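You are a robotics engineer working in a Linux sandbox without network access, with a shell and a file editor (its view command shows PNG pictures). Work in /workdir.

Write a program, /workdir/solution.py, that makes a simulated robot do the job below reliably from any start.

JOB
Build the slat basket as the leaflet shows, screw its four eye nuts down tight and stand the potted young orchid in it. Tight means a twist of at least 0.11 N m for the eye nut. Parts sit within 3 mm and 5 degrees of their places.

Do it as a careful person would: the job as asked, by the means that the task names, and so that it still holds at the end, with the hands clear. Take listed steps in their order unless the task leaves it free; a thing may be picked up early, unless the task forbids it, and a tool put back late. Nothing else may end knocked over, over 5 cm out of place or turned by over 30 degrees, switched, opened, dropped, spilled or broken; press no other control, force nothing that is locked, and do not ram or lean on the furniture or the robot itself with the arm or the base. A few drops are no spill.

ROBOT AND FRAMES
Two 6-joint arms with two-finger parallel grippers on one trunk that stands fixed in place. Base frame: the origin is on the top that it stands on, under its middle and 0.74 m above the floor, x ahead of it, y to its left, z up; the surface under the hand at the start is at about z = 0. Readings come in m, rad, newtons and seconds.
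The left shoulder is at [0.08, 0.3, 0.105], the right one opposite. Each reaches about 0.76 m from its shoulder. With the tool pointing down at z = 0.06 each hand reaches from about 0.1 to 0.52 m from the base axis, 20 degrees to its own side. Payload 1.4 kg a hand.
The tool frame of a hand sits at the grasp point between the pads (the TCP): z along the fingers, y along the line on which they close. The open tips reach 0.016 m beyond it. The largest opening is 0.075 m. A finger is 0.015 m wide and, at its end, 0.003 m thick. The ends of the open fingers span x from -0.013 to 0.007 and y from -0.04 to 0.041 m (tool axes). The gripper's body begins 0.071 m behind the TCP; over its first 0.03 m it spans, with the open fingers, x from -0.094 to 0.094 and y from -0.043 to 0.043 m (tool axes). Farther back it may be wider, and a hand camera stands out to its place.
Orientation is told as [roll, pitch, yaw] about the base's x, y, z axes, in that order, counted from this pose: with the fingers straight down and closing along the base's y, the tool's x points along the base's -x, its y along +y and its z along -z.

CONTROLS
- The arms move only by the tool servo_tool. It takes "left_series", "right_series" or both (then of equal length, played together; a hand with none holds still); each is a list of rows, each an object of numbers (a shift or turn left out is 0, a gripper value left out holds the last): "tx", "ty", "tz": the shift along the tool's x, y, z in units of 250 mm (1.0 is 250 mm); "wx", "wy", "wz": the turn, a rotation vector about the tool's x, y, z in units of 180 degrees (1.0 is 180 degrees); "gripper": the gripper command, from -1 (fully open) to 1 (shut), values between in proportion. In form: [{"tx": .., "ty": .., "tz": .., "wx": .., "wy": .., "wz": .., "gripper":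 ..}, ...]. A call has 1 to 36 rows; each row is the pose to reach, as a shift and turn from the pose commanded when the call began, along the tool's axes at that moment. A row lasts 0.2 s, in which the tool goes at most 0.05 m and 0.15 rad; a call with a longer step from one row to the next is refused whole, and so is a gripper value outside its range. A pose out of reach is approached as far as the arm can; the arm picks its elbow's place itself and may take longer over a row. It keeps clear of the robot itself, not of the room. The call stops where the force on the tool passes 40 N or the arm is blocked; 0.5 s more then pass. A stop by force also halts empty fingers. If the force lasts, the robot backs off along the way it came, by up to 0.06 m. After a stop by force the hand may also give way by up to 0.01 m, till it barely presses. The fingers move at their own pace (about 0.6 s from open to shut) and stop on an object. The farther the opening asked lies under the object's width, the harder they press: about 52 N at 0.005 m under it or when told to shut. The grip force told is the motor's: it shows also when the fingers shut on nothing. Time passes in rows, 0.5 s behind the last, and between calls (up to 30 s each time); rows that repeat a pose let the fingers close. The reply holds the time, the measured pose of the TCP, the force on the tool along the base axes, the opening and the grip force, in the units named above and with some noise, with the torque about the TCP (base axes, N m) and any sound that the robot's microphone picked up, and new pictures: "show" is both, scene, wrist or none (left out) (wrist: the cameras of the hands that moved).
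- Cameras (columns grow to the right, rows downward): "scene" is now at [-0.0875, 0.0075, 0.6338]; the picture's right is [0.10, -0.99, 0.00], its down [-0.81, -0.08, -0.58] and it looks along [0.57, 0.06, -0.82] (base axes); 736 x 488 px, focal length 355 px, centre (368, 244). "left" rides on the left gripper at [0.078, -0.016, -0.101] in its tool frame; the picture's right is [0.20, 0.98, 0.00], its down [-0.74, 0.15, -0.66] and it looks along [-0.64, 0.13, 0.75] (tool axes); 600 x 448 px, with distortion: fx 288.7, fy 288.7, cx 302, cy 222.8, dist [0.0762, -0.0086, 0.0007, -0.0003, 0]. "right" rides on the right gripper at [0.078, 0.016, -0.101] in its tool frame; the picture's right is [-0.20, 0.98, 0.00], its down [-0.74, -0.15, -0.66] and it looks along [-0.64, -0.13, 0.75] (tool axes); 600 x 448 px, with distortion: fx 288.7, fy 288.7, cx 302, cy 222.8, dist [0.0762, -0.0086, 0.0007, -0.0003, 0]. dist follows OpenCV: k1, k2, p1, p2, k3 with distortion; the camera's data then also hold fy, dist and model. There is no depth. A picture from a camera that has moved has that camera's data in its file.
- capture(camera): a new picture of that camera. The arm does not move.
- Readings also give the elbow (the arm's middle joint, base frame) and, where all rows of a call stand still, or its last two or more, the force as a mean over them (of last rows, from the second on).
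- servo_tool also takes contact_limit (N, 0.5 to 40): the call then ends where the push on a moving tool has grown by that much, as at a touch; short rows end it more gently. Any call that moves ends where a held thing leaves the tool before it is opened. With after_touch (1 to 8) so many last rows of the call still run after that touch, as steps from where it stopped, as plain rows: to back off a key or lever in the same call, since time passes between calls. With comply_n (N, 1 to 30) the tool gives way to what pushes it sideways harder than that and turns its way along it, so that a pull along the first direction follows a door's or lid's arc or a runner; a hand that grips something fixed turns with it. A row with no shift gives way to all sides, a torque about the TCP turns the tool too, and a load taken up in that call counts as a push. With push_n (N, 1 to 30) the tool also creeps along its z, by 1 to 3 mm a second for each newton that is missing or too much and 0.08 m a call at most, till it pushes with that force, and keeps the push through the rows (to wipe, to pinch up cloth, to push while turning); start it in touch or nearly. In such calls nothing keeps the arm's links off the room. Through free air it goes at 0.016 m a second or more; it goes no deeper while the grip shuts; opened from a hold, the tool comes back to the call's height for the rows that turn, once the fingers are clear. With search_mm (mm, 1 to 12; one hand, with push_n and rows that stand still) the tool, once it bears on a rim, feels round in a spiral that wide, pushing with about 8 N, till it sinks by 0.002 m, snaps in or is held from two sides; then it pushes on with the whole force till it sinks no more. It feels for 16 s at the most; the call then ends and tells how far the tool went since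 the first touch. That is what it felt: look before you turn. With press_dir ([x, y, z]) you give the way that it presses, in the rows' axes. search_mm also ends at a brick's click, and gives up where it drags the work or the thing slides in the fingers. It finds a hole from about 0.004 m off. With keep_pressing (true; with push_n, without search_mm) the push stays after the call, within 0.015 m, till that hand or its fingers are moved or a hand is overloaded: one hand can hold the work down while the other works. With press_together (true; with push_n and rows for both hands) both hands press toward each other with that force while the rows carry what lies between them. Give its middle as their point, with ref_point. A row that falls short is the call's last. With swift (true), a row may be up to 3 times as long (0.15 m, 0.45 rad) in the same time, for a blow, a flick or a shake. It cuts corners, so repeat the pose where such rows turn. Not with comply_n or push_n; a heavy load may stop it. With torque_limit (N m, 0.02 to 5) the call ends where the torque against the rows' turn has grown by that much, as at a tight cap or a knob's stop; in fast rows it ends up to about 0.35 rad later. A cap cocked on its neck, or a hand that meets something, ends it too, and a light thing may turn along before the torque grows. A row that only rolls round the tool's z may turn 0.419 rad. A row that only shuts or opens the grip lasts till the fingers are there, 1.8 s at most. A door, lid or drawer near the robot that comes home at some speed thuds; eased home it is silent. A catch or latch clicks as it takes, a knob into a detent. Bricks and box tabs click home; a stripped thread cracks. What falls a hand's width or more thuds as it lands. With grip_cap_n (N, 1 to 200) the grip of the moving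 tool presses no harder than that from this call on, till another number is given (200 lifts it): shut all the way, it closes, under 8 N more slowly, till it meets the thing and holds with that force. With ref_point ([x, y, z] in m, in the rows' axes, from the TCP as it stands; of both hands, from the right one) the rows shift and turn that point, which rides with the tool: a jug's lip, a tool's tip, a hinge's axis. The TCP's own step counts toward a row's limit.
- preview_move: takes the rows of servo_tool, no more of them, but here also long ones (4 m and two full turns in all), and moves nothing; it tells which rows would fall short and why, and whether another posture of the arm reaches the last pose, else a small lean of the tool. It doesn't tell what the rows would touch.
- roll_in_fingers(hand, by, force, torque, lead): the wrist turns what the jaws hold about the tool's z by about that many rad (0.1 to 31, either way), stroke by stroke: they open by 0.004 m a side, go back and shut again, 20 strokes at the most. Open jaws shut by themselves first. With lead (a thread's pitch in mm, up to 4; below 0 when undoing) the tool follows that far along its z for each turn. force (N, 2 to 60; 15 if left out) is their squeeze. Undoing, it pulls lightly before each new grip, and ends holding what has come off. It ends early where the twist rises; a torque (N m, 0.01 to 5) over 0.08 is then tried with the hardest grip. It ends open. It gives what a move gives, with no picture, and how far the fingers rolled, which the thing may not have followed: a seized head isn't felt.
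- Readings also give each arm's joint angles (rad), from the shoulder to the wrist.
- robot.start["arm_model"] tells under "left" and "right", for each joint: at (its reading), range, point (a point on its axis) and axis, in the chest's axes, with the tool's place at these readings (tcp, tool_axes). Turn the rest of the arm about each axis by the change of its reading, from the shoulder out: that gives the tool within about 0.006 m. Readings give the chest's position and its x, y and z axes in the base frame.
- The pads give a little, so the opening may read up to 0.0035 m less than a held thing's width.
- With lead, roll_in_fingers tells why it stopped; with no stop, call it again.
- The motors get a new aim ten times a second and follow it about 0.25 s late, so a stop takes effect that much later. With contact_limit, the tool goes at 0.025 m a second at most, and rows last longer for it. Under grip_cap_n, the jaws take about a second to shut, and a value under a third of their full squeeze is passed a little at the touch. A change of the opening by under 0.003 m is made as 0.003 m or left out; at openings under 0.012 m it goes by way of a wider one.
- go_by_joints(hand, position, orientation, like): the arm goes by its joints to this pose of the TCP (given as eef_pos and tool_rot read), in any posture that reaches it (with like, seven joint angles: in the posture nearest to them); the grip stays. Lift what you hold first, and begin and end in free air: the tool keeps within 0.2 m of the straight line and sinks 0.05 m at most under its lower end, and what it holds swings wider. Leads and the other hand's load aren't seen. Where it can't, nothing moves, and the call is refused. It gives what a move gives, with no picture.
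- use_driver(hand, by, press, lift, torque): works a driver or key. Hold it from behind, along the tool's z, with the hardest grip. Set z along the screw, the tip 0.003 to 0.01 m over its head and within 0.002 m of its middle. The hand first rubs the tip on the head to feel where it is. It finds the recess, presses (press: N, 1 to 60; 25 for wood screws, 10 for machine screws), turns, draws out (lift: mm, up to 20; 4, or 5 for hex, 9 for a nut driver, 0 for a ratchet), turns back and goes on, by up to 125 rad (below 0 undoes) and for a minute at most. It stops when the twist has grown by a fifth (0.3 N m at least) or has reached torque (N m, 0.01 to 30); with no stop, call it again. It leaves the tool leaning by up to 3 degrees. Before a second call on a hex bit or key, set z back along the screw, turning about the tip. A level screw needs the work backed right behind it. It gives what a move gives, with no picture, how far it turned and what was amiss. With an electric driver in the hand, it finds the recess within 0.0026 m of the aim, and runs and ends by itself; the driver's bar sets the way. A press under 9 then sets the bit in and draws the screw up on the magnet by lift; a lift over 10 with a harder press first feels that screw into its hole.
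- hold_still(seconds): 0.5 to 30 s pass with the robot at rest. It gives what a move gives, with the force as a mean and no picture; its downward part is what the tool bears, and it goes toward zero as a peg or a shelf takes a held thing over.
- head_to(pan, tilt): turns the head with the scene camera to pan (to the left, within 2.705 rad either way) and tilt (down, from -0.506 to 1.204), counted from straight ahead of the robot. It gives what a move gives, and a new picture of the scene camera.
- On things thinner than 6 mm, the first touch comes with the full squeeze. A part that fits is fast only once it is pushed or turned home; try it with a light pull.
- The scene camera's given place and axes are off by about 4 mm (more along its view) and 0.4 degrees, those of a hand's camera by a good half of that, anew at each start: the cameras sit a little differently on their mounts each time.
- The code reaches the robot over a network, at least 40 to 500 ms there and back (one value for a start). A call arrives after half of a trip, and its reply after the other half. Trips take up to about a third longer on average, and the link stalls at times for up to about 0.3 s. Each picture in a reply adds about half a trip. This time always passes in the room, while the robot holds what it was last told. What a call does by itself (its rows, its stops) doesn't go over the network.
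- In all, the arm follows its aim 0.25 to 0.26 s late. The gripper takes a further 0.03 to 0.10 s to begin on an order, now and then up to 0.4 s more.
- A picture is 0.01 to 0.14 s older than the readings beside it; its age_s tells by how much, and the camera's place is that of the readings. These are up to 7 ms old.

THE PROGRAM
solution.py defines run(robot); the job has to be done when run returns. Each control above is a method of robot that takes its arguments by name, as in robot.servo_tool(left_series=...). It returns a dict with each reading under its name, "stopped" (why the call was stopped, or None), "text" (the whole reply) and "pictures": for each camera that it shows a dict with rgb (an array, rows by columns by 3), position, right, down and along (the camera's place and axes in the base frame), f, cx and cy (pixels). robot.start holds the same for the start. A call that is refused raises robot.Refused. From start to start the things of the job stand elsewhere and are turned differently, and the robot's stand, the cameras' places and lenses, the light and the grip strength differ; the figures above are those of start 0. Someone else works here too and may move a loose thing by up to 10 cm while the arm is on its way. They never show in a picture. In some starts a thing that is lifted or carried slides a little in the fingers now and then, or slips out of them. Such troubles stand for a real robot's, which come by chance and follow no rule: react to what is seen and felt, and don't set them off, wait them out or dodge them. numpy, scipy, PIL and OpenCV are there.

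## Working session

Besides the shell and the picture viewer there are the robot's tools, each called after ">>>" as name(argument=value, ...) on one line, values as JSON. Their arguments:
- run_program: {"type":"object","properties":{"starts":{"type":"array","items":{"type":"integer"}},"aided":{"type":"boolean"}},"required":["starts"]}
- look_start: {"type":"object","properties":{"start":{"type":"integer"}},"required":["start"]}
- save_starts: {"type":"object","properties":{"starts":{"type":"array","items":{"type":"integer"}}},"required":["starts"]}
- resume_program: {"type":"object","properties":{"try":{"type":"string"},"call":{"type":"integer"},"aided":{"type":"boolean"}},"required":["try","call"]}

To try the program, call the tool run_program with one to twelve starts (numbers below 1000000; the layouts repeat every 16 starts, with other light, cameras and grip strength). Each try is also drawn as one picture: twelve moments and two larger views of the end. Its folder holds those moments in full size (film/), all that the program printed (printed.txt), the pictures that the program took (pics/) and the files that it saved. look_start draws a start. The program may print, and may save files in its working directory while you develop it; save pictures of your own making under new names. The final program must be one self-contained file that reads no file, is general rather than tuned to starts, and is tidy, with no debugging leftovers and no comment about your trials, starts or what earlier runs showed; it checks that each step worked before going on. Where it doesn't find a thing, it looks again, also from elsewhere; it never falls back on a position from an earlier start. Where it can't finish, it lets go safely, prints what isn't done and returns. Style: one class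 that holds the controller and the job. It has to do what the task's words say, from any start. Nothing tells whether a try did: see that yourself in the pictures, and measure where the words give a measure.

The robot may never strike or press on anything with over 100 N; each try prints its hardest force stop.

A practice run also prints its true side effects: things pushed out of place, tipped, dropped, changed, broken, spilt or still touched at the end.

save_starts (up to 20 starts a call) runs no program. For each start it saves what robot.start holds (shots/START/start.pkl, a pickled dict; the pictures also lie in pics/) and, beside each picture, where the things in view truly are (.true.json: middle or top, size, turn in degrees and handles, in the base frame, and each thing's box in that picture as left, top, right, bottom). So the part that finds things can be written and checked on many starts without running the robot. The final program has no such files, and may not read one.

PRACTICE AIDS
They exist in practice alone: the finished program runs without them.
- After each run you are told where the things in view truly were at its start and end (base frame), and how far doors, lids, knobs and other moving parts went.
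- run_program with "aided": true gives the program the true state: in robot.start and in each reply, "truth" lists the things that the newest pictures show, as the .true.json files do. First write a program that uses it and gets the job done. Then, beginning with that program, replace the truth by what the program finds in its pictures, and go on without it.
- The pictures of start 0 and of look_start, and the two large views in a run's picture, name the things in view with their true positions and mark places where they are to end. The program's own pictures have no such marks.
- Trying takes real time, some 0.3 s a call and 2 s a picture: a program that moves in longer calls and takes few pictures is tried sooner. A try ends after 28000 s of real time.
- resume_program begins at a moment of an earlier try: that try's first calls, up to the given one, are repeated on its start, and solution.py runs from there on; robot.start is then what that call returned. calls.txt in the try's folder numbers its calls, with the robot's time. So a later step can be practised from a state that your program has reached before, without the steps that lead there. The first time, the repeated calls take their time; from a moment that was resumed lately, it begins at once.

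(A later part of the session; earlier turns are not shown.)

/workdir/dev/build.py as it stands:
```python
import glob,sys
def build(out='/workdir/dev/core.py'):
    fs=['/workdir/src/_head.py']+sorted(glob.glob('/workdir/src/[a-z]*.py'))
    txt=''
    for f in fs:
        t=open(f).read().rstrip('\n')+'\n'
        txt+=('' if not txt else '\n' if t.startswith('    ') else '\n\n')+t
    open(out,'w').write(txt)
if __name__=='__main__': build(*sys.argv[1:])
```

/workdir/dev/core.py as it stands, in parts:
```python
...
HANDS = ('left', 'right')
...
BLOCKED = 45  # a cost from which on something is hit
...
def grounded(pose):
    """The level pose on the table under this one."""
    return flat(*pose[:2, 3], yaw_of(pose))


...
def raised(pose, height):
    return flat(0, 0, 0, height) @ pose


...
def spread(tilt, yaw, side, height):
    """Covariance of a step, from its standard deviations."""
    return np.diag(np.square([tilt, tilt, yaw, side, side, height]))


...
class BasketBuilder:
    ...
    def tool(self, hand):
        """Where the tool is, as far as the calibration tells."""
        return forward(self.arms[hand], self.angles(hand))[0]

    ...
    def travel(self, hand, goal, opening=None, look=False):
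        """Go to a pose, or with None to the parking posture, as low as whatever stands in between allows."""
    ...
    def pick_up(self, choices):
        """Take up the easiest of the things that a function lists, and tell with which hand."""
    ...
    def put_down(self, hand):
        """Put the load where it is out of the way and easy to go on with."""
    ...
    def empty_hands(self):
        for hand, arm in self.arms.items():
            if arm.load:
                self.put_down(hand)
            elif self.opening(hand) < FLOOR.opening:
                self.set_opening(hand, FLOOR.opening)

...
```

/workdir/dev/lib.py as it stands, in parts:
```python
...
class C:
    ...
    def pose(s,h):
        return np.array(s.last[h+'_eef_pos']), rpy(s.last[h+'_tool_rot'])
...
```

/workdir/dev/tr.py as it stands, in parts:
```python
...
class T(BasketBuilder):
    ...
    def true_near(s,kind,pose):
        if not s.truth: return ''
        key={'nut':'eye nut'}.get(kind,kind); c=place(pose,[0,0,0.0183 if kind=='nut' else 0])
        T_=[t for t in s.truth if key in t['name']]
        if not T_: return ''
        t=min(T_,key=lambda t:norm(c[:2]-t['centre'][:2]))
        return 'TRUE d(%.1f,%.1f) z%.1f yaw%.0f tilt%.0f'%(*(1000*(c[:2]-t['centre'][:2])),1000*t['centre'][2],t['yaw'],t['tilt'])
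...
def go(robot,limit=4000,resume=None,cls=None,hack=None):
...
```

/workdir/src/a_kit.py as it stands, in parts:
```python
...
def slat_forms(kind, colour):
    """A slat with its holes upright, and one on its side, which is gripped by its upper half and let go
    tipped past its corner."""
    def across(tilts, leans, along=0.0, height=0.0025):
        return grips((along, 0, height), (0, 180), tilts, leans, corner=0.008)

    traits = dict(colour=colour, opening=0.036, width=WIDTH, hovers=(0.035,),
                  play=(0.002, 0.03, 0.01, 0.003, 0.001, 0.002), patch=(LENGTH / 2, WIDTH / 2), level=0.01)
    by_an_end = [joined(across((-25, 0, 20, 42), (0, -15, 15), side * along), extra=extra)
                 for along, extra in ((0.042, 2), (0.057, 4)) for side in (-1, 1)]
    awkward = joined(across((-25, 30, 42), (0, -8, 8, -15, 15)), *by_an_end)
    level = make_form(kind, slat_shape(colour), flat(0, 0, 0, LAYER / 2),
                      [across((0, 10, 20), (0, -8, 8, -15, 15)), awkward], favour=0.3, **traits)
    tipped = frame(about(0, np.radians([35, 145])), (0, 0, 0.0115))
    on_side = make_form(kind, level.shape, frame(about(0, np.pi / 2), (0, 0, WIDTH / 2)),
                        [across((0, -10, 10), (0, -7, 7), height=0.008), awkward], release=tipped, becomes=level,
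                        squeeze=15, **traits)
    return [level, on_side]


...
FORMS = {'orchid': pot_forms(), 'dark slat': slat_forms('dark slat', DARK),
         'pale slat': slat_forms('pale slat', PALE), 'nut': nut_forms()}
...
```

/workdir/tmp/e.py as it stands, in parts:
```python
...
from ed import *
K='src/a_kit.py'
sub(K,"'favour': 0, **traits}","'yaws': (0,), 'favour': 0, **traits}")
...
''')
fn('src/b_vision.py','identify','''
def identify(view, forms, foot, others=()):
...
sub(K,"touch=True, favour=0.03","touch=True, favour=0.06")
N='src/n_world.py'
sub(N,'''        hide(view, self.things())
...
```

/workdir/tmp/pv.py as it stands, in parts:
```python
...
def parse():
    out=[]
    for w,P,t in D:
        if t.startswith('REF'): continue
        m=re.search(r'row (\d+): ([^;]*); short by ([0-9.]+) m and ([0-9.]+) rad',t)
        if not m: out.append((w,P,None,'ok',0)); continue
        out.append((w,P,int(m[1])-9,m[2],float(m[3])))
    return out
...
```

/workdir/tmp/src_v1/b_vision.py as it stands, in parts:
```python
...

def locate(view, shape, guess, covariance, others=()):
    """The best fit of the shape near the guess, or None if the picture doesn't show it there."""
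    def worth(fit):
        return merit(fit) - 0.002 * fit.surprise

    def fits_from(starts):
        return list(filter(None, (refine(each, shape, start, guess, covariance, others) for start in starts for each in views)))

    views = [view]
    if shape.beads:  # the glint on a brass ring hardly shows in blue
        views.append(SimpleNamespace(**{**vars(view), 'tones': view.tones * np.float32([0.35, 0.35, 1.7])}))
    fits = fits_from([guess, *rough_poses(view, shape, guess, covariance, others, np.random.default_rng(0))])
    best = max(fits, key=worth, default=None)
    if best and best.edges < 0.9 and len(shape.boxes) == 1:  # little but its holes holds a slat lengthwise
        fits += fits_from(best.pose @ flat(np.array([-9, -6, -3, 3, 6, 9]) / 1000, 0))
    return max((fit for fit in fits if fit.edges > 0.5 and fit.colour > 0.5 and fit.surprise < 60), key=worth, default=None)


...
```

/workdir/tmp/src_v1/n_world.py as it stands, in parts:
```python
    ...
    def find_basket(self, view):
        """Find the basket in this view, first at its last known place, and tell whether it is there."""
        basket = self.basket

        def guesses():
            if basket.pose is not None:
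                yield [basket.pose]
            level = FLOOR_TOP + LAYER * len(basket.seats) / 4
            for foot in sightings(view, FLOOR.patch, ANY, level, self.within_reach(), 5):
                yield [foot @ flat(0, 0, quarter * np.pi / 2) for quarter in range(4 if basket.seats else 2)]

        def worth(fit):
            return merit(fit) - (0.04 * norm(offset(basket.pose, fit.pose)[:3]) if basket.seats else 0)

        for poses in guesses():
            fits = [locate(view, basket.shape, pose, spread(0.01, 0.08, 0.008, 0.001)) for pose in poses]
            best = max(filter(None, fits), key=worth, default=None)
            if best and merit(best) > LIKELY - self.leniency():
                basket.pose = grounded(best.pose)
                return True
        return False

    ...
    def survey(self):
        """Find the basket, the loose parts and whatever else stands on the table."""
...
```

View /workdir/tmp/m.png

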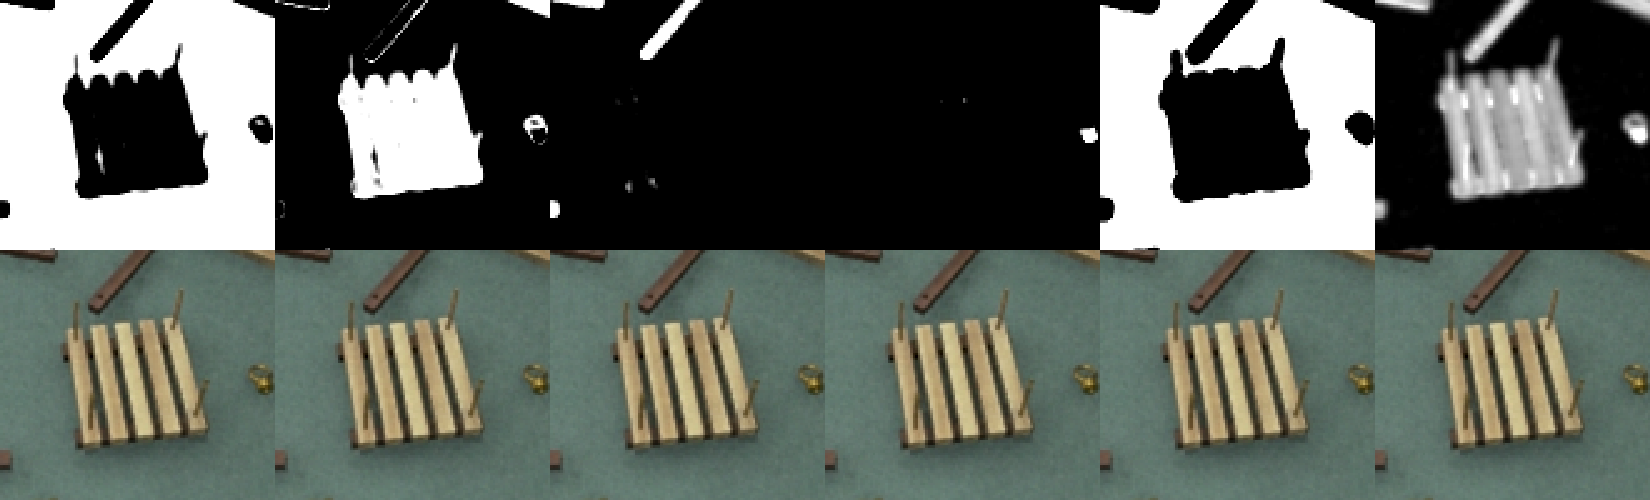

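```bash
cd /workdir; for s in 92 94; do echo == $s; grep -n -B12 '!! Setback' runs/050_start$s/out.txt | grep -v 'park left\|park right' | grep -i -B12 'Setback.*\(slat\|stopped\)' | cut -c1-190 | head -50; done; grep -h 'sight .* slat' runs/050_start9*/out.txt | grep 't9[0-9]\|t8[0-9]' | sed 's/.*moved//' | awk '{print}' | cut -c1-30 | tr '\n' ' '
```

```text
== 92
95-  37  128.8 < choose_grip [right pale slat~(518.4,-318.8,8.0 y-117 t90) 15] cpu 0.0
96-  37  128.8 > take right pale slat~(518.4,-318.8,8.0 y-117 t90) 15
98-  38  132.9  . R 11  (515.8,-320.5,59.3 y-117 t10) F [-0.5, -0.5, -0.9] Tz 0.0 w 0.0365 
99-  38  132.9  sight pale slat n26 e0.92 c1.00 s0.5(512.4,-320.8,8.1 y-118 t90) moved [-6.  -2.   0.1] TRUE d(-7.6,2.2) z8.0 yaw62 tilt180
100-  38  132.9  > grasp right pale slat~(512.4,-320.8,8.1 y-118 t90) 15
101-  39  135.0   . R 3  (510.5,-323.4,37.9 y-117 t10) F [1.7, -0.2, 0.0] Tz -0.01 w 0.0365 
102-  39  135.0   > lower right (511.0,-323.4,25.8 y-118 t10) 0 0.1200 8
103-  40  136.6    . R 3 {'contact_limit': 8} (510.5,-322.2,25.0 y-118 t10) F [1.6, -0.7, 0.7] Tz 0.01 w 0.0365 
104-  40  136.6   < lower -0.0008 cpu 0.0
105-  41  139.7   . R 3 {'grip_cap_n': 15} (510.7,-322.6,25.3 y-118 t10) F [-0.3, -0.6, -0.2] Tz 0.02 w 0.0151 
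106-  42  141.3  . R 3  (511.5,-323.1,59.7 y-118 t10) F [-1.4, 0.4, 0.4] Tz 0.04 w 0.0128 ['stopped in row 3 (right hand): the held thing left the tool; the commanded pose is now the measure
107:  42  141.3  !! Setback the arm was stopped on its way
108-  42  141.3 > put_down right
109-  42  141.3  > choose_spot right
110-  42  141.3  < choose_spot [pale slat (477.4,-436.8,0.0 y175 t0) (477.4,-436.8,11.5 y175 t35)] cpu 0.7
111-  42  141.3  > lay right (477.4,-436.8,11.5 y175 t35)
113-  43  146.3   . R 15  (475.0,-424.0,51.8 y-177 t55) F [-1.1, -1.0, 0.4] Tz 0.0 w 0.0 
114-  44  148.4   . R 3  (474.9,-424.1,51.9 y-177 t55) F [-0.1, 0.8, -1.0] Tz 0.01 w 0.036 
115:  44  148.4   !! Setback the pale slat is not in the fingers
== 94
107-  42  119.6   < lower 0.0012 cpu 0.0
108-  43  122.3   . L 3 {'grip_cap_n': 15} (102.3,509.8,32.1 y-118 t0) F [0.7, 0.8, 0.3] Tz -0.02 w 0.015 
109-  44  123.5  . L 3  (102.0,509.5,65.8 y-118 t0) F [0.3, 0.0, -0.8] Tz -0.01 w 0.015 
110-  44  123.5  sight_load True [-0.   0.2  0. ] [-1.   0.   6.6]
111-  44  123.5 < take True cpu 1.3
112-  44  123.5 > put_down left
113-  44  123.5  > choose_spot left
114-  44  123.5  < choose_spot [dark slat (222.6,531.2,0.0 y-88 t0) (222.6,531.2,11.5 y-88 t35)] cpu 1.2
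115-  44  123.5  > lay left (222.6,531.2,11.5 y-88 t35)
117-  45  128.3   . L 11  (202.8,529.1,53.3 y-88 t55) F [-0.7, 0.6, -0.6] Tz 0.01 w 0.0 ['stopped in row 11 (left hand): the held thing left the tool; the commanded pose is now the measured 
118-  46  129.8   . L 3  (202.8,528.6,53.0 y-88 t55) F [0.4, -0.4, -0.2] Tz 0.0 w 0.036 
119:  46  129.8   !! Setback the dark slat is not in the fingers
 [-6.6  2.6  3.8] TRUE d(-3.2,  [-3.1 -2.   0.6] TRUE d(-4.0,  [-6.4  4.3 -0.3] TRUE d(1.0,1  [-4.5  3.1  0. ] TRUE d(2.9,7  [-5.   5.6 -0.3] TRUE d(0.1,2  [ 0.1  7.  -0.1] TRUE d(2.3,6  [-0.2 -3.2 -1.4] TRUE d(-7.0,  [-6.1  6.8  0.2] TRUE d(-8.7,  [-6.  -2.   0.1] TRUE d(-7.6,  [-3.2  6.7  1.5] TRUE d(3.6,6  [-1.9 -5.2 -0.2] TRUE d(-1.5,  [-5.8  8.4 -1.6] TRUE d(-0.5,  [-2.4 -0.9 -0.8] TRUE d(-2.9,  [ 0.1  8.7 -0.1] TRUE d(-3.1,  [-9.6 10.2 -0.2] TRUE d(-7.3,  [ 0.9  1.1 -0.4] TRUE d(-6.3,  [-1.7 -0.4 -2.5] TRUE d(-1.7,  [-2.2 -4.3 -2.8] TRUE d(-2.7,  [  1.1 -13.6   8.6] TRUE d(-5  [ 4.5  5.9 -1.3] TRUE d(-1.0,  [-3.7 -0.6 -0.4] TRUE d(0.5,5  [-5.6 -1.1  0.7] TRUE d(-5.1,  [ 6.1 -4.5  0.2] TRUE d(-5.5,  [-7.6 -0.5  0.8] TRUE d(-5.0,  [-7.2 -2.4 -0. ] TRUE d(2.4,5 
```

```bash
cd /workdir; cat src/m_arm.py | sed -n 1,201p
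```

```text
class BasketBuilder:
    """Controls both arms and does the job."""

    def __init__(self, robot):
        self.robot = robot
        self.reply = robot.start
        self.arms = {hand: arm_geometry(robot.start, hand) for hand in HANDS}
        for hand, arm in self.arms.items():
            arm.shift, arm.errors, arm.doubt = np.zeros(3), np.zeros(len(ERROR_SIZES)), np.diag(ERROR_SIZES ** 2)
            arm.aim = self.read_pose(hand)
            arm.mount = inv(arm.aim) @ picture_pose(robot.start['pictures'][hand])
            arm.sightings, arm.stands, arm.shunned, arm.calibrated = [], [], [], False
            arm.load, arm.parked, arm.rests = None, False, 1
        self.basket = SimpleNamespace(form=FLOOR, shape=FLOOR.shape, pose=None, seats=[], nuts=[], loose=False)
        self.parts, self.dismissed, self.unused, self.idle = [], [], dict(COUNTS), 0
        self.fixtures, self.chosen_site, self.sited = np.zeros(GRID.shape[:2], np.float32), None, False

    @property
    def site(self):
        """Where the basket is built."""
        return self.basket.pose if self.sited else self.chosen_site

    # ------------------------------------------------------------ readings and calibration

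    def call(self, control, **arguments):
        self.reply = {**self.reply, 'pictures': {}, **getattr(self.robot, control)(**arguments)}
        return self.reply

    def read_pose(self, hand):
        rotation = Rotation.from_euler('xyz', self.reply[hand + '_tool_rot']).as_matrix() @ DOWN
        return frame(rotation, self.reply[hand + '_eef_pos'] + self.arms[hand].shift)

    def angles(self, hand):
        arm = self.arms[hand]
        return true_angles(arm, inverse(arm, self.read_pose(hand))[0], arm.errors)

    def tool(self, hand):
        """Where the tool is, as far as the calibration tells."""
        return forward(self.arms[hand], self.angles(hand))[0]

    def opening(self, hand):
        return self.reply[hand + '_grip_width']

    def motor_angles(self, hand, angles):
        """What the motors have to read for the joints to be at these angles."""
        arm = self.arms[hand]
        read = np.array(angles, float)
        for _ in range(3):
            read = read + angles - true_angles(arm, read, arm.errors)
        return read

    def look(self, hand):
        """The hand camera's view, from the last reply if that holds one."""
        if hand not in self.reply.get('pictures', {}):
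            self.call('capture', camera=hand)
        arm, picture = self.arms[hand], self.reply['pictures'][hand]
        read = inverse(arm, frame(EYE, arm.shift) @ picture_pose(picture) @ inv(arm.mount))[0]
        view = make_view(picture, camera_pose(arm, read, arm.errors))
        view.hand, view.read = hand, read
        view.tool = forward(arm, true_angles(arm, read, arm.errors))[0]
        for side in (-1, 1):
            finger = (FINGER + [0, self.opening(hand) / 2 + 0.001, 0]) * [1, side, 1]
            cover(view, place(view.tool, finger), 3)
        cover(view, place(view.tool, RAIL), 5)
        return view

    def seen_doubt(self, view, pose, doubt):
        """Covariance of where a thing of known pose appears, owing to the arm's play and to this
        doubt about its errors."""
        arm = self.arms[view.hand]
        relative = inv(view.pose) @ pose
        slopes = np.array([offset(pose, camera_pose(arm, view.read, arm.errors + 1e-4 * one) @ relative)
                           for one in np.eye(len(ERROR_SIZES))]).T / 1e-4
        play = slopes[:, :6] * PLAY
        return slopes @ doubt @ slopes.T + play @ play.T + spread(0.001, 0.001, 0.0002, 0.0002)

    def learn_errors(self, view, fit):
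        """Take in a sighting of the basket; solve anew for the arm's errors and for where the basket
        stood in each round of sightings."""
        arm, count = self.arms[view.hand], len(ERROR_SIZES)
        noise = self.seen_doubt(view, fit.pose, 0 * arm.doubt) + inv(fit.information + inv(spread(0.1, 0.1, 0.1, 0.1)))
        arm.sightings.append((view.read, inv(view.pose) @ fit.pose, np.linalg.cholesky(inv(noise)).T, len(arm.stands) - 1))
        read, seen, weight, which = (np.array(column) for column in zip(*arm.sightings))
        guesses = np.r_[0 * ERROR_SIZES, np.ravel(arm.stands)]
        sizes = np.r_[ERROR_SIZES, [0.008, 0.008, 0.02] * len(arm.stands)]

        def misfit(scaled):
            values = guesses + sizes * scaled
            poses = camera_pose(arm, read, values[:count]) @ seen
            due = values[count:].reshape(-1, 3)[which]
            steps = np.c_[rotvec(poses[:, :3, :3] @ about(2, -due[:, 2])), poses[:, :3, 3] - due * [1, 1, 0]]
            steps = np.einsum('nij,nj->ni', weight, steps)
            return np.r_[(steps / (1 + (steps ** 2).sum(1, keepdims=True) / 30) ** 0.25).ravel(), scaled]

        result = least_squares(misfit, np.r_[arm.errors / ERROR_SIZES, np.zeros(len(sizes) - count)], max_nfev=25)
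        values = guesses + sizes * result.x
        arm.errors, arm.limits = values[:count], arm.ranges + values[:6, None]
        arm.doubt = (inv(result.jac.T @ result.jac) * np.outer(sizes, sizes))[:count, :count]
        self.basket.pose = flat(*values[-3:])

    # ------------------------------------------------------------ moving

    def servo(self, hand, poses, opening=None, after=0, look=False, free=False, **options):
        """Play these poses (as the motors read them), one a row, and change the opening after so many.
        In free air the place where the tool comes to rest tells its aim. True if nothing stopped it."""
        arm = self.arms[hand]
        for begin in range(0, len(poses), 36):
            part = poses[begin:begin + 36]
            rows = as_rows(arm.aim, part)
            if opening is not None:
                for row in rows[max(after - begin, 0):]:
                    row['gripper'] = float(np.clip(1 - 2 * opening / WIDEST, -1, 1))
            show = 'wrist' if look and begin + 36 >= len(poses) else 'none'
            reply = self.call('servo_tool', **{hand + '_series': rows}, show=show, **options)
            if reply['stopped'] or 'out of reach' in reply['text']:
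                arm.aim, arm.rests = self.read_pose(hand), 0
                return False
            arm.aim = part[-1]
        if free:
            arm.rests += 1
            arm.aim = nudge(arm.aim, offset(arm.aim, self.read_pose(hand)) / min(arm.rests, 12))
        return True

    def set_opening(self, hand, opening, **options):
        self.servo(hand, [self.arms[hand].aim] * 3, opening, **options)

    def motor_poses(self, hand, angles):
        """The tool's poses as the motors read them when the joints are at these angles."""
        return list(forward(self.arms[hand], self.motor_angles(hand, angles))[0])

    def rows_along(self, hand, angles, pace, start):
        """Rows from a pose (as read) through these joint angles, spaced by the pace (1 is the fastest)."""
        arm = self.arms[hand]
        read = np.vstack([inverse(arm, start)[0], self.motor_angles(hand, angles)])
        fine = np.vstack([np.linspace(a, b, 20, endpoint=False) for a, b in zip(read, read[1:])] + [read[-1:]])
        poses = forward(arm, fine)[0]
        turns = norm(rotvec(poses[1:, :3, :3] @ np.swapaxes(poses[:-1, :3, :3], 1, 2)), axis=1)
        effort = np.maximum(norm(np.diff(poses[:, :3, 3], axis=0), axis=1) / 0.045, turns / 0.135)
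        effort = np.r_[0, np.cumsum(effort / np.repeat(np.broadcast_to(pace, len(angles)), 20) + 1e-9)]
        marks = np.linspace(0, effort[-1], int(effort[-1]) + 2)[1:]
        return list(forward(arm, np.array([np.interp(marks, effort, joint) for joint in fine.T]).T)[0])

    def line(self, hand, goal):
        """Joint angles along the straight way to a pose."""
        start = self.tool(hand)
        step = offset(start, goal)
        count = 1 + int(max(norm(step[:3]) / 0.1, norm(step[3:]) / 0.01))
        angles, margins = inverse(self.arms[hand], nudge(start, np.arange(1, count + 1)[:, None] / count * step))
        if margins.min() < -0.03:
            raise Setback('a pose is out of reach')
        return angles

    def move(self, hand, goal, pace=0.4, **options):
        """Go straight to a pose in free air and come to rest there."""
        rows = self.rows_along(hand, self.line(hand, goal), pace, self.arms[hand].aim)
        self.arrive(hand, rows + rows[-1:], **options)

    def arrive(self, hand, rows, **options):
        arrived = self.servo(hand, rows, free=True, **options)
        self.check_load(hand)
        if not arrived:
            self.arms[hand].shunned.append(rows[-1])
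            raise Setback('the arm was stopped on its way')

    def glide(self, hand, goal, pace, **options):
        """Go straight to a pose, keeping the tool's present lag behind its aim. True if nothing stopped it."""
        start = self.read_pose(hand)
        lag = offset(start, self.arms[hand].aim)
        rows = self.rows_along(hand, self.line(hand, goal), pace, start)
        return self.servo(hand, [nudge(row, lag) for row in rows], **options)

    def settle(self, hand, goal, within, tries):
        """Take out what is left of the way to a pose."""
        for _ in range(tries):
            miss = offset(self.tool(hand), goal)
            if norm(miss[3:5]) < within and abs(miss[5]) < 2 * within and norm(miss[:3]) < 0.01:
                return
            self.glide(hand, goal, 0.3)

    def lower(self, hand, goal, beyond, pace, limit, **options):
        """Go down to a pose and a little beyond it, till something is touched. How far above the pose that is."""
        gap = np.inf
        for _ in range(4):
            untouched = self.glide(hand, raised(goal, -beyond), pace, contact_limit=limit, **options)
            before, gap = gap, self.tool(hand)[2, 3] - goal[2, 3]
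            if untouched or gap < 0.0015 or before - gap < 0.001:
                break
        return gap

    def press(self, hand, goal):
        """Go down to a pose, or bear lightly on what is met before it, and take a picture."""
        gap = self.lower(hand, goal, 0, 0.07, 5)
        self.servo(hand, [raised(self.arms[hand].aim, -0.0016 * (gap > 0.002))], look=True)

    def check_load(self, hand):
        """Make sure that the load is in the fingers; if not, open them before they catch hold of it anyhow."""
        load = self.arms[hand].load
        if load and not -0.004 < self.opening(hand) - load.form.width < 0.004:
            self.arms[hand].load = None
            self.set_opening(hand, load.form.opening)
            raise Setback(f'the {load.form.kind} is not in the fingers')
```

```bash
cd /workdir; python3 - <<'E'
import re
p='src/b_vision.py'; s=open(p).read()
s=s.replace('''def locate(view, shape, guess, covariance, others=()):
    """The best fit of the shape near the guess, or None if the picture doesn't show it there."""''','''def locate(view, shape, guess, covariance, others=(), colour=0.5):
    """The best fit of the shape near the guess, or None if the picture doesn't show its edges and this much of its colours there."""''')
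s=s.replace("fit.edges > 0.5 and fit.colour > 0.5 and","fit.edges > 0.5 and fit.colour > colour and")
open(p,'w').write(s)
p='src/n_world.py'; s=open(p).read()
s=s.replace('''        for poses in guesses():
            fits = [locate(view, basket.shape, pose, spread(0.01, 0.08, 0.008, 0.001)) for pose in poses]''','''        for poses in guesses():  # from afar, the gaps between its boards hardly show their colour
            fits = [locate(view, basket.shape, pose, spread(0.01, 0.08, 0.008, 0.001), colour=0.35) for pose in poses]''')
open(p,'w').write(s)
p='src/a_kit.py'; s=open(p).read()
s=s.replace('''height=0.008), awkward], release=tipped, becomes=level,
                        squeeze=15, **traits)''','''height=0.007), awkward], release=tipped, becomes=level,
                        **traits)''')
open(p,'w').write(s)
E
python3 dev/build.py; grep -n "locate" dev/tr.py; cat > solution.py <<'E'
import sys; sys.path.insert(0,'/workdir/dev')
def run(robot):
    from tr import T, go, FORMS, Setback, HANDS, grounded, inv, np, place, norm, flat, closeness, BLOCKED, raised
    class X(T):
        force=False
        def turned_over(s,v,t): return False if s.force else super().turned_over(v,t)
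        def tru(s,part,h):
            s.travel(h,raised(s.tool(h),0.03),look=True); return s.true_near(part.form.kind,part.pose)[5:]
        def build(s):
            s.survey(); s.chosen_site=s.basket.pose; s.sited=True; txt=''
            slats=sorted([p for p in s.parts if 'slat' in p.form.kind],key=lambda p:norm(p.pose[:2,3]-(0.3,0)))
            p=slats[0]
            for k in range(6):
                try:
                    side=FORMS[p.form.kind][1]; foot=grounded(p.pose); p.form,p.pose=side,foot@side.rest; s.force=True
                    h=s.pick_up(lambda:[p]); g=p.grip; s.put_down(h); s.force=False
                    txt+=' %s%d%s:%s'%(h[0],g,'' if side.fit[g] else '*',s.tru(p,h).split()[-1])
                except Setback as e:
                    s.force=False; txt+=' FAIL '+str(e); s.empty_hands(); s.survey()
                    p=min([p for p in s.parts if 'slat' in p.form.kind],key=lambda p:norm(p.pose[:2,3]-(0.3,0)))
                s.notes=(txt,)
    go(robot,400,cls=X)
E
```

```text
(no output)
```

>>> run_program(starts=[90,92,94,96,97,98], aided=true)

```text
start 90: the program ran to its end; ended at 253 s after 93 calls; force stops 0; side effects: none; picture: runs/051_start90/film.png
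truly, at the start (base frame, m): slat basket floor middle [0.275, -0.061, 0.049], turned 8.0 degrees; dark slat middle [0.384, 0.208, 0.008], turned -98.0 degrees; dark slat middle [0.189, 0.128, 0.008], turned 92.0 degrees; pale slat middle [0.326, -0.306, 0.008], turned -176.0 degrees; pale slat middle [0.209, -0.318, 0.008], turned 94.0 degrees; dark slat middle [0.47, 0.087, 0.008], turned -103.0 degrees; dark slat middle [0.43, -0.059, 0.008], turned 145.0 degrees; pale slat middle [0.435, -0.352, 0.008], turned 87.0 degrees; pale slat middle [0.467, -0.204, 0.008], turned -120.0 degrees; potted young orchid middle [0.379, -0.505, 0.06], turned -162.0 degrees; eye nut middle [0.138, 0.03, 0.006], turned -162.0 degrees; eye nut middle [0.132, 0.177, 0.006], turned -75.0 degrees; eye nut middle [0.289, -0.198, 0.006], turned 94.0 degrees; eye nut middle [0.56, -0.298, 0.006], turned 109.0 degrees; blue mister middle [0.401, 0.362, 0.042], turned -90.0 degrees; blue mister middle [0.453, 0.362, 0.042], turned -90.0 degrees
truly, at the end (base frame, m): slat basket floor middle [0.275, -0.061, 0.049], turned 8.0 degrees; dark slat middle [0.384, 0.208, 0.008], turned -98.0 degrees; dark slat middle [0.109, 0.517, 0.008], turned -120.0 degrees; pale slat middle [0.326, -0.306, 0.008], turned -176.0 degrees; pale slat middle [0.209, -0.318, 0.008], turned 94.0 degrees; dark slat middle [0.47, 0.087, 0.008], turned -103.0 degrees; dark slat middle [0.026, -0.497, 0.008], turned -70.0 degrees; pale slat middle [0.435, -0.352, 0.008], turned 87.0 degrees; pale slat middle [0.467, -0.204, 0.008], turned -120.0 degrees; potted young orchid middle [0.379, -0.505, 0.06], turned -162.0 degrees; eye nut middle [0.138, 0.03, 0.006], turned -162.0 degrees; eye nut middle [0.132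, 0.177, 0.006], turned -75.0 degrees; eye nut middle [0.289, -0.198, 0.006], turned 94.0 degrees; eye nut middle [0.56, -0.298, 0.006], turned 109.0 degrees; white blanking plug middle [0.297, 0.418, 0.021], turned -90.0 degrees; white blanking plug middle [0.297, 0.362, 0.021], turned -90.0 degrees
calls 93 sim 253 real 367 left {'orchid': 1, 'dark slat': 4, 'pale slat': 4, 'nut': 4}
 r0:tilt90 r6:tilt149 r6:tilt90 FAIL the fingers met something at the dark slat l9:tilt0 l9:tilt90

start 92: the program ran to its end; ended at 243 s after 85 calls; force stops 0; side effects: none; picture: runs/051_start92/film.png
truly, at the start (base frame, m): slat basket floor middle [0.356, 0.05, 0.049], turned -91.0 degrees; dark slat middle [0.224, 0.192, 0.008], turned 55.0 degrees; dark slat middle [0.197, 0.38, 0.008], turned -63.0 degrees; pale slat middle [0.339, -0.157, 0.008], turned -93.0 degrees; pale slat middle [0.485, 0.061, 0.008], turned -62.0 degrees; dark slat middle [0.416, 0.225, 0.008], turned -93.0 degrees; dark slat middle [0.473, 0.35, 0.008], turned 98.0 degrees; pale slat middle [0.246, -0.134, 0.008], turned -22.0 degrees; pale slat middle [0.465, -0.186, 0.008], turned -36.0 degrees; potted young orchid middle [0.269, -0.327, 0.06], turned -32.0 degrees; eye nut middle [0.37, 0.243, 0.006], turned -89.0 degrees; eye nut middle [0.248, 0.047, 0.006], turned -124.0 degrees; eye nut middle [0.272, -0.055, 0.006], turned 171.0 degrees; eye nut middle [0.477, -0.28, 0.006], turned 137.0 degrees; blue mister middle [0.401, 0.462, 0.042], turned -90.0 degrees; blue mister middle [0.453, 0.462, 0.042], turned -90.0 degrees
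truly, at the end (base frame, m): slat basket floor middle [0.356, 0.05, 0.049], turned -91.0 degrees; dark slat middle [0.224, 0.192, 0.008], turned 55.0 degrees; dark slat middle [0.197, 0.38, 0.008], turned -63.0 degrees; pale slat middle [0.339, -0.157, 0.008], turned -93.0 degrees; pale slat middle [0.485, 0.061, 0.008], turned -62.0 degrees; dark slat middle [0.416, 0.225, 0.008], turned -93.0 degrees; dark slat middle [0.473, 0.35, 0.008], turned 98.0 degrees; pale slat middle [0.519, -0.324, 0.008], turned 61.0 degrees; pale slat middle [0.465, -0.186, 0.008], turned -36.0 degrees; potted young orchid middle [0.269, -0.327, 0.06], turned -32.0 degrees; eye nut middle [0.37, 0.243, 0.006], turned -89.0 degrees; eye nut middle [0.248, 0.047, 0.006], turned -124.0 degrees; eye nut middle [0.272, -0.055, 0.006], turned 171.0 degrees; eye nut middle [0.476, -0.279, 0.006], turned 137.0 degrees; slat basket leaflet middle [0.641, 0.061, 0.133], turned -91.0 degrees
calls 85 sim 242 real 332 left {'orchid': 1, 'dark slat': 4, 'pale slat': 4, 'nut': 4}
 r9:tilt90 r15:tilt158 r15:tilt90 r15:tilt0 r9:tilt0 r15:tilt90

start 94: the program ran to its end; ended at 217 s after 89 calls; force stops 0; side effects: none; picture: runs/051_start94/film.png
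truly, at the start (base frame, m): slat basket floor middle [0.325, -0.079, 0.049], turned -84.0 degrees; dark slat middle [0.389, 0.196, 0.008], turned 92.0 degrees; dark slat middle [0.163, 0.159, 0.008], turned 127.0 degrees; pale slat middle [0.332, -0.379, 0.008], turned 21.0 degrees; pale slat middle [0.35, -0.259, 0.008], turned -78.0 degrees; dark slat middle [0.351, 0.085, 0.008], turned 164.0 degrees; dark slat middle [0.456, 0.134, 0.008], turned 85.0 degrees; pale slat middle [0.505, -0.413, 0.008], turned -155.0 degrees; pale slat middle [0.489, -0.147, 0.008], turned -94.0 degrees; potted young orchid middle [0.171, -0.203, 0.06], turned 20.0 degrees; eye nut middle [0.176, -0.075, 0.006], turned -140.0 degrees; eye nut middle [0.441, 0.265, 0.006], turned -133.0 degrees; eye nut middle [0.51, -0.327, 0.006], turned 47.0 degrees; eye nut middle [0.267, -0.207, 0.006], turned 41.0 degrees; blue mister middle [0.401, 0.362, 0.042], turned -90.0 degrees; blue mister middle [0.453, 0.362, 0.042], turned -90.0 degrees
truly, at the end (base frame, m): slat basket floor middle [0.325, -0.079, 0.049], turned -84.0 degrees; dark slat middle [0.389, 0.196, 0.008], turned 92.0 degrees; dark slat middle [0.163, 0.159, 0.008], turned 127.0 degrees; pale slat middle [0.332, -0.379, 0.008], turned 21.0 degrees; pale slat middle [0.35, -0.259, 0.008], turned -78.0 degrees; dark slat middle [0.277, 0.263, 0.008], turned 156.0 degrees; pale slat middle [0.505, -0.413, 0.008], turned -155.0 degrees; pale slat middle [0.489, -0.147, 0.008], turned -94.0 degrees; potted young orchid middle [0.171, -0.203, 0.06], turned 20.0 degrees; eye nut middle [0.176, -0.075, 0.006], turned -140.0 degrees; eye nut middle [0.441, 0.265, 0.006], turned -133.0 degrees; eye nut middle [0.51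, -0.327, 0.006], turned 47.0 degrees; eye nut middle [0.267, -0.207, 0.006], turned 41.0 degrees; white blanking plug middle [0.297, 0.362, 0.021], turned -90.0 degrees; red dripper middle [0.349, 0.362, 0.027], turned -90.0 degrees; white blanking plug middle [0.297, 0.418, 0.021], turned -90.0 degrees
calls 89 sim 217 real 332 left {'orchid': 1, 'dark slat': 4, 'pale slat': 4, 'nut': 4}
 l15:tilt90 l9:tilt0 FAIL the dark slat is not in the fingers l15:tilt90 l9:tilt180 l15:tilt90

start 96: the program ran to its end; ended at 266 s after 89 calls; force stops 0; side effects: none; picture: runs/051_start96/film.png
truly, at the start (base frame, m): slat basket floor middle [0.397, 0.096, 0.049], turned -84.0 degrees; dark slat middle [0.439, 0.286, 0.008], turned 101.0 degrees; dark slat middle [0.214, 0.275, 0.008], turned 33.0 degrees; pale slat middle [0.312, -0.229, 0.008], turned -72.0 degrees; pale slat middle [0.373, -0.075, 0.008], turned -89.0 degrees; dark slat middle [0.199, 0.096, 0.008], turned 154.0 degrees; pale slat middle [0.548, -0.231, 0.008], turned 99.0 degrees; pale slat middle [0.43, -0.075, 0.008], turned -101.0 degrees; potted young orchid middle [0.318, -0.052, 0.06], turned -171.0 degrees; eye nut middle [0.475, 0.428, 0.006], turned -69.0 degrees; eye nut middle [0.227, -0.006, 0.006], turned -111.0 degrees; eye nut middle [0.203, -0.136, 0.006], turned -34.0 degrees; eye nut middle [0.334, 0.26, 0.006], turned 179.0 degrees; blue mister middle [0.401, 0.512, 0.042], turned -90.0 degrees; blue mister middle [0.453, 0.512, 0.042], turned -90.0 degrees; outlet block middle [0.375, 0.54, 0.009], turned -90.0 degrees
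truly, at the end (base frame, m): slat basket floor middle [0.397, 0.096, 0.049], turned -84.0 degrees; dark slat middle [0.439, 0.286, 0.008], turned 101.0 degrees; dark slat middle [0.214, 0.275, 0.008], turned 33.0 degrees; pale slat middle [0.312, -0.229, 0.008], turned -72.0 degrees; pale slat middle [0.303, -0.431, 0.008], turned 162.0 degrees; dark slat middle [0.254, 0.105, 0.008], turned 123.0 degrees; pale slat middle [0.548, -0.231, 0.008], turned 99.0 degrees; pale slat middle [0.43, -0.075, 0.008], turned -101.0 degrees; potted young orchid middle [0.318, -0.052, 0.06], turned -171.0 degrees; eye nut middle [0.227, -0.006, 0.006], turned -111.0 degrees; eye nut middle [0.203, -0.136, 0.006], turned -34.0 degrees; eye nut middle [0.334, 0.26, 0.006], turned 179.0 degrees; slat basket leaflet middle [0.592, 0.094, 0.133], turned -91.0 degrees; blue mister middle [0.401, 0.512, 0.042], turned -90.0 degrees
calls 89 sim 266 real 385 left {'orchid': 1, 'dark slat': 4, 'pale slat': 4, 'nut': 4}
 r60*:tilt0 r0:tilt90 r6:tilt180 FAIL the pale slat is not in the fingers l9:tilt0 l15:tilt90

start 97: the program ran to its end; ended at 205 s after 82 calls; force stops 0; side effects: none; picture: runs/051_start97/film.png
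truly, at the start (base frame, m): slat basket floor middle [0.189, -0.007, 0.049], turned 163.0 degrees; dark slat middle [0.235, 0.338, 0.008], turned 172.0 degrees; dark slat middle [0.368, 0.209, 0.008], turned -86.0 degrees; pale slat middle [0.565, -0.272, 0.008], turned -47.0 degrees; pale slat middle [0.382, -0.149, 0.008], turned -91.0 degrees; dark slat middle [0.449, 0.225, 0.008], turned -86.0 degrees; dark slat middle [0.575, 0.324, 0.008], turned 17.0 degrees; pale slat middle [0.255, -0.198, 0.008], turned -112.0 degrees; pale slat middle [0.464, -0.088, 0.008], turned -39.0 degrees; potted young orchid middle [0.331, -0.034, 0.06], turned -89.0 degrees; eye nut middle [0.361, 0.355, 0.006], turned -105.0 degrees; eye nut middle [0.498, 0.015, 0.006], turned 96.0 degrees; eye nut middle [0.383, 0.046, 0.006], turned -148.0 degrees; eye nut middle [0.329, -0.149, 0.006], turned 66.0 degrees; blue mister middle [0.401, 0.462, 0.042], turned -90.0 degrees; blue mister middle [0.453, 0.462, 0.042], turned -90.0 degrees
truly, at the end (base frame, m): slat basket floor middle [0.189, -0.007, 0.049], turned 163.0 degrees; dark slat middle [0.235, 0.338, 0.008], turned 172.0 degrees; dark slat middle [0.368, 0.209, 0.008], turned -86.0 degrees; pale slat middle [0.565, -0.272, 0.008], turned -47.0 degrees; pale slat middle [0.325, -0.419, 0.008], turned 6.0 degrees; dark slat middle [0.449, 0.225, 0.008], turned -86.0 degrees; dark slat middle [0.575, 0.324, 0.008], turned 17.0 degrees; pale slat middle [0.255, -0.198, 0.008], turned -112.0 degrees; pale slat middle [0.395, -0.19, 0.011], turned 155.0 degrees; potted young orchid middle [0.331, -0.034, 0.06], turned -89.0 degrees; eye nut middle [0.361, 0.355, 0.006], turned -105.0 degrees; eye nut middle [0.498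, 0.015, 0.006], turned 96.0 degrees; eye nut middle [0.383, 0.046, 0.006], turned -148.0 degrees; eye nut middle [0.329, -0.149, 0.006], turned 66.0 degrees
calls 82 sim 205 real 341 left {'orchid': 1, 'dark slat': 4, 'pale slat': 4, 'nut': 4}
 r12:tilt90 r9:tilt180 r9:tilt90 r9:tilt180 FAIL the pale slat is not in the fingers FAIL the pale slat is not in the fingers

start 98: the program ran to its end; ended at 214 s after 91 calls; force stops 0; side effects: none; picture: runs/051_start98/film.png
truly, at the start (base frame, m): slat basket floor middle [0.374, -0.171, 0.049], turned 87.0 degrees; dark slat middle [0.17, 0.088, 0.008], turned 175.0 degrees; dark slat middle [0.239, -0.022, 0.008], turned -139.0 degrees; pale slat middle [0.521, -0.565, 0.008], turned 150.0 degrees; pale slat middle [0.172, -0.21, 0.008], turned 94.0 degrees; dark slat middle [0.365, 0.136, 0.008], turned 148.0 degrees; dark slat middle [0.505, 0.045, 0.008], turned 81.0 degrees; pale slat middle [0.473, -0.46, 0.008], turned -178.0 degrees; pale slat middle [0.385, -0.38, 0.008], turned -11.0 degrees; potted young orchid middle [0.33, -0.56, 0.06], turned -160.0 degrees; eye nut middle [0.423, -0.009, 0.006], turned 55.0 degrees; eye nut middle [0.327, 0.041, 0.006], turned 9.0 degrees; eye nut middle [0.343, -0.305, 0.006], turned -101.0 degrees; eye nut middle [0.547, -0.405, 0.006], turned -115.0 degrees; blue mister middle [0.401, 0.262, 0.042], turned -90.0 degrees; blue mister middle [0.453, 0.318, 0.042], turned -90.0 degrees
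truly, at the end (base frame, m): slat basket floor middle [0.374, -0.171, 0.049], turned 87.0 degrees; dark slat middle [0.17, 0.088, 0.008], turned 175.0 degrees; dark slat middle [0.25, -0.085, 0.008], turned -133.0 degrees; pale slat middle [0.521, -0.565, 0.008], turned 150.0 degrees; pale slat middle [0.172, -0.21, 0.008], turned 94.0 degrees; dark slat middle [0.365, 0.136, 0.008], turned 148.0 degrees; dark slat middle [0.505, 0.045, 0.008], turned 81.0 degrees; pale slat middle [0.473, -0.46, 0.008], turned -178.0 degrees; pale slat middle [0.385, -0.38, 0.008], turned -11.0 degrees; potted young orchid middle [0.33, -0.56, 0.06], turned -160.0 degrees; eye nut middle [0.423, -0.009, 0.006], turned 55.0 degrees; eye nut middle [0.547, -0.405, 0.006], turned -115.0 degrees; white blanking plug middle [0.297, 0.262, 0.021], turned -90.0 degrees; red dripper middle [0.349, 0.262, 0.027], turned -90.0 degrees; blue mister middle [0.401, 0.262, 0.042], turned -90.0 degrees; outlet block middle [0.375, 0.29, 0.009], turned -90.0 degrees
calls 91 sim 214 real 319 left {'orchid': 1, 'dark slat': 4, 'pale slat': 4, 'nut': 4}
 r6:tilt90 r6:tilt154 r7:tilt90 r6:tilt0 r0:tilt90 r6:tilt180
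```

```bash
cd /workdir; for s in 90 94 96 97; do echo == $s; grep -v 'park left\|park right\|> lower\|< lower\|choose_' runs/051_start$s/out.txt | grep -B8 '!! Setback' | cut -c1-170 | head -22; done
```

```text
== 90
  54  163.9  . R 3  (21.2,-512.5,65.2 y110 t13) F [0.0, -0.4, 0.3] Tz -0.01 w 0.0355 
  54  163.9  sight dark slat n25 e0.92 c0.92 s8.0(14.4,-513.3,-0.3 y-71 t88) moved [ -5.7   2.5 -12.5] TRUE d(-11.6,-16.3) z8.0 yaw-70 tilt90
  55  165.8  . R 2  (16.2,-508.8,53.6 y110 t13) F [-0.1, -0.3, 0.6] Tz -0.02 w 0.0355 
  55  165.8  sight dark slat n25 e1.00 c0.95 s0.3(15.3,-514.4,-0.0 y-71 t88) moved [ 0.8 -1.1  0.3] TRUE d(-10.7,-17.4) z8.0 yaw-70 tilt90
  55  165.8  > grasp right dark slat~(15.3,-514.4,-0.0 y-71 t88) 7
  56  167.4   . R 3  (16.6,-510.1,31.2 y110 t13) F [0.6, 0.4, 0.7] Tz 0.0 w 0.0355 
  57  169.0    . R 3 {'contact_limit': 8} (17.1,-511.3,23.4 y110 t13) F [-0.2, 0.5, 2.2] Tz 0.0 w 0.0355 ["stopped in row 3 (right hand): the force on the tool changed by
  58  170.2    . R 1 {'contact_limit': 8} (16.8,-511.3,23.5 y110 t13) F [-0.2, 0.0, 2.0] Tz 0.0 w 0.0355 ["stopped in row 1 (right hand): the force on the tool changed by
  58  170.2   !! Setback the fingers met something at the dark slat
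== 94
  43  121.4   . L 3 {'grip_cap_n': 200} (209.5,531.2,25.0 y-89 t0) F [0.3, -0.6, 0.5] Tz 0.02 w 0.015 
  44  122.6  . L 3  (209.1,530.6,57.5 y-89 t0) F [0.1, 0.0, -0.4] Tz 0.03 w 0.015 
  44  122.6  sight_load True [-0.  -1.3 -0.1] [1.1 0.  1.7]
  44  122.6 < take True cpu 0.9
  44  122.6 > put_down left
  44  122.6  > lay left (293.4,256.6,11.5 y142 t35)
  45  126.5   . L 28  (209.4,528.9,184.7 y-90 t4) F [0.3, 0.5, -0.3] Tz -0.01 w 0.0 ['heard: thud', 'stopped in row 5 (left hand): the held thing left the tool; the comma
  46  128.7   . L 3  (209.7,528.9,184.5 y-90 t4) F [0.3, -0.1, 0.1] Tz 0.0 w 0.036 
  46  128.7   !! Setback the dark slat is not in the fingers
== 96
  48  157.2  . R 2  (303.4,-386.6,63.1 y167 t11) F [0.3, -1.6, -1.1] Tz 0.04 w 0.0359 
  48  157.2  sight pale slat n35 e1.00 c1.00 s0.3(305.3,-385.3,11.8 y-13 t90) moved [ 0.8  1.  -0.4] TRUE d(-10.7,3.7) z8.0 yaw166 tilt180
  48  157.2  > grasp right pale slat~(305.3,-385.3,11.8 y-13 t90) 6
  49  159.3   . R 3  (302.3,-384.0,41.0 y167 t10) F [0.5, 0.5, 1.1] Tz -0.01 w 0.0359 
  50  160.9    . R 3 {'contact_limit': 8} (302.4,-385.2,28.2 y167 t10) F [-0.5, 0.7, -0.7] Tz 0.01 w 0.0359 
  51  162.6   . R 3 {'grip_cap_n': 200} (302.4,-385.2,28.2 y167 t10) F [0.1, 0.6, 1.7] Tz -0.02 w 0.0144 
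  52  164.3  . R 3  (303.0,-384.9,61.8 y167 t10) F [-0.7, -0.1, -1.5] Tz 0.01 w 0.0 ['stopped in row 3 (right hand): the held thing left the tool; the commanded pose is n
  53  166.2  . R 3  (303.1,-384.8,61.7 y167 t10) F [0.5, 0.0, -0.2] Tz -0.01 w 0.0359 
  53  166.2  !! Setback the pale slat is not in the fingers
== 97
  64  161.7  sight pale slat n43 e1.00 c1.00 s5.8(315.2,-425.7,17.1 y-174 t90) moved [-15.5   6.3   9.1] TRUE d(-9.8,-6.7) z8.0 yaw6 tilt180
  65  163.4  . R 3  (315.6,-424.8,65.5 y-174 t0) F [-0.1, -0.2, 0.2] Tz 0.0 w 0.0358 
  65  163.4  sight pale slat n54 e0.91 c0.92 s3.2(317.3,-425.9,15.6 y-174 t90) moved [ 2.2 -0.2 -1.5] TRUE d(-7.7,-6.9) z8.0 yaw6 tilt180
  65  163.4  > grasp right pale slat~(317.3,-425.9,15.6 y-174 t90) 9
  66  165.0   . R 3  (316.2,-425.5,43.5 y-174 t0) F [0.8, -0.6, -0.1] Tz -0.01 w 0.0358 
  67  166.2    . R 3 {'contact_limit': 8} (318.3,-425.9,31.8 y-174 t1) F [0.9, -0.9, 0.5] Tz -0.01 w 0.0358 
  68  167.6   . R 3 {'grip_cap_n': 200} (317.9,-425.7,31.3 y-174 t0) F [0.5, 0.1, 0.6] Tz -0.05 w 0.0 
  69  168.9   . R 3  (317.8,-425.7,31.4 y-174 t0) F [0.4, 0.0, 0.4] Tz 0.0 w 0.036 
  69  168.9   !! Setback the pale slat is not in the fingers
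--
  77  190.1   . R 3 {'grip_cap_n': 200} (469.2,-92.5,21.6 y-39 t0) F [-0.1, 0.6, 0.0] Tz 0.02 w 0.0149 
  78  191.3  . R 3  (469.8,-91.7,55.4 y-39 t0) F [0.3, 0.4, -1.3] Tz -0.01 w 0.0149 
  78  191.3  sight_load True [ 0.  -0.6 -0.1] [-1.5 -1.6  0.6]
  78  191.3 < take True cpu 1.1
  78  191.3 > put_down right
  78  191.3  > lay right (373.2,-248.9,11.5 y-26 t35)
  79  198.9   . R 27  (368.0,-260.3,51.5 y155 t55) F [-0.2, 0.4, 1.3] Tz -0.01 w 0.0 ['stopped in row 27 (right hand): the held thing left the tool; the commanded pose is
  80  200.3   . R 3  (368.0,-260.3,51.5 y155 t55) F [-0.1, 0.0, 0.4] Tz -0.02 w 0.036 
  80  200.3   !! Setback the pale slat is not in the fingers
```

```bash
cd /workdir; python3 dev/build.py solution.py; python3 dev/build.py; cp solution.py tmp/solution_v2.py; rm -rf tmp/src_v2; cp -r src tmp/src_v2; python3 -m pyflakes solution.py 2>&1 | head; python3 -c "import ast;ast.parse(open('solution.py').read())"; wc -l solution.py; grep -n "open(\|truth\|pickle\|import " solution.py; awk 'length>135' solution.py | wc -l; nproc; cat tmp/mk.sh; (nice -n 19 bash tmp/mk.sh > tmp/mk.out 2>&1 &)
```

```text
python3.13: No module named pyflakes
1890 solution.py
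2:import itertools
3:from types import SimpleNamespace
5:import cv2
6:import numpy as np
7:from numpy.linalg import inv, norm
8:from scipy.optimize import least_squares
9:from scipy.spatial.transform import Rotation
0
2
cd /workdir/dev; python3 build.py; (timeout 570 python3 ../tmp/mock.py 0 1 2 3 4 5 6 7 > ../tmp/m1.txt 2>&1 ) & timeout 560 python3 ../tmp/mock.py 8 9 10 11 12 13 14 15 > ../tmp/m2.txt 2>&1; wait; grep -v "basket is built" ../tmp/m1.txt ../tmp/m2.txt -h | uniq | sed -E 's/ v\([^)]*\)/v/g; s/ [LR]:[a-z][0-4]\.[0-9]v?//g; s/ [LR]:n~(6|7|12|13)\.[0-9]\*?v//g; s/ CROWD6@[0-9/]*v?//g' | cut -c1-320
```

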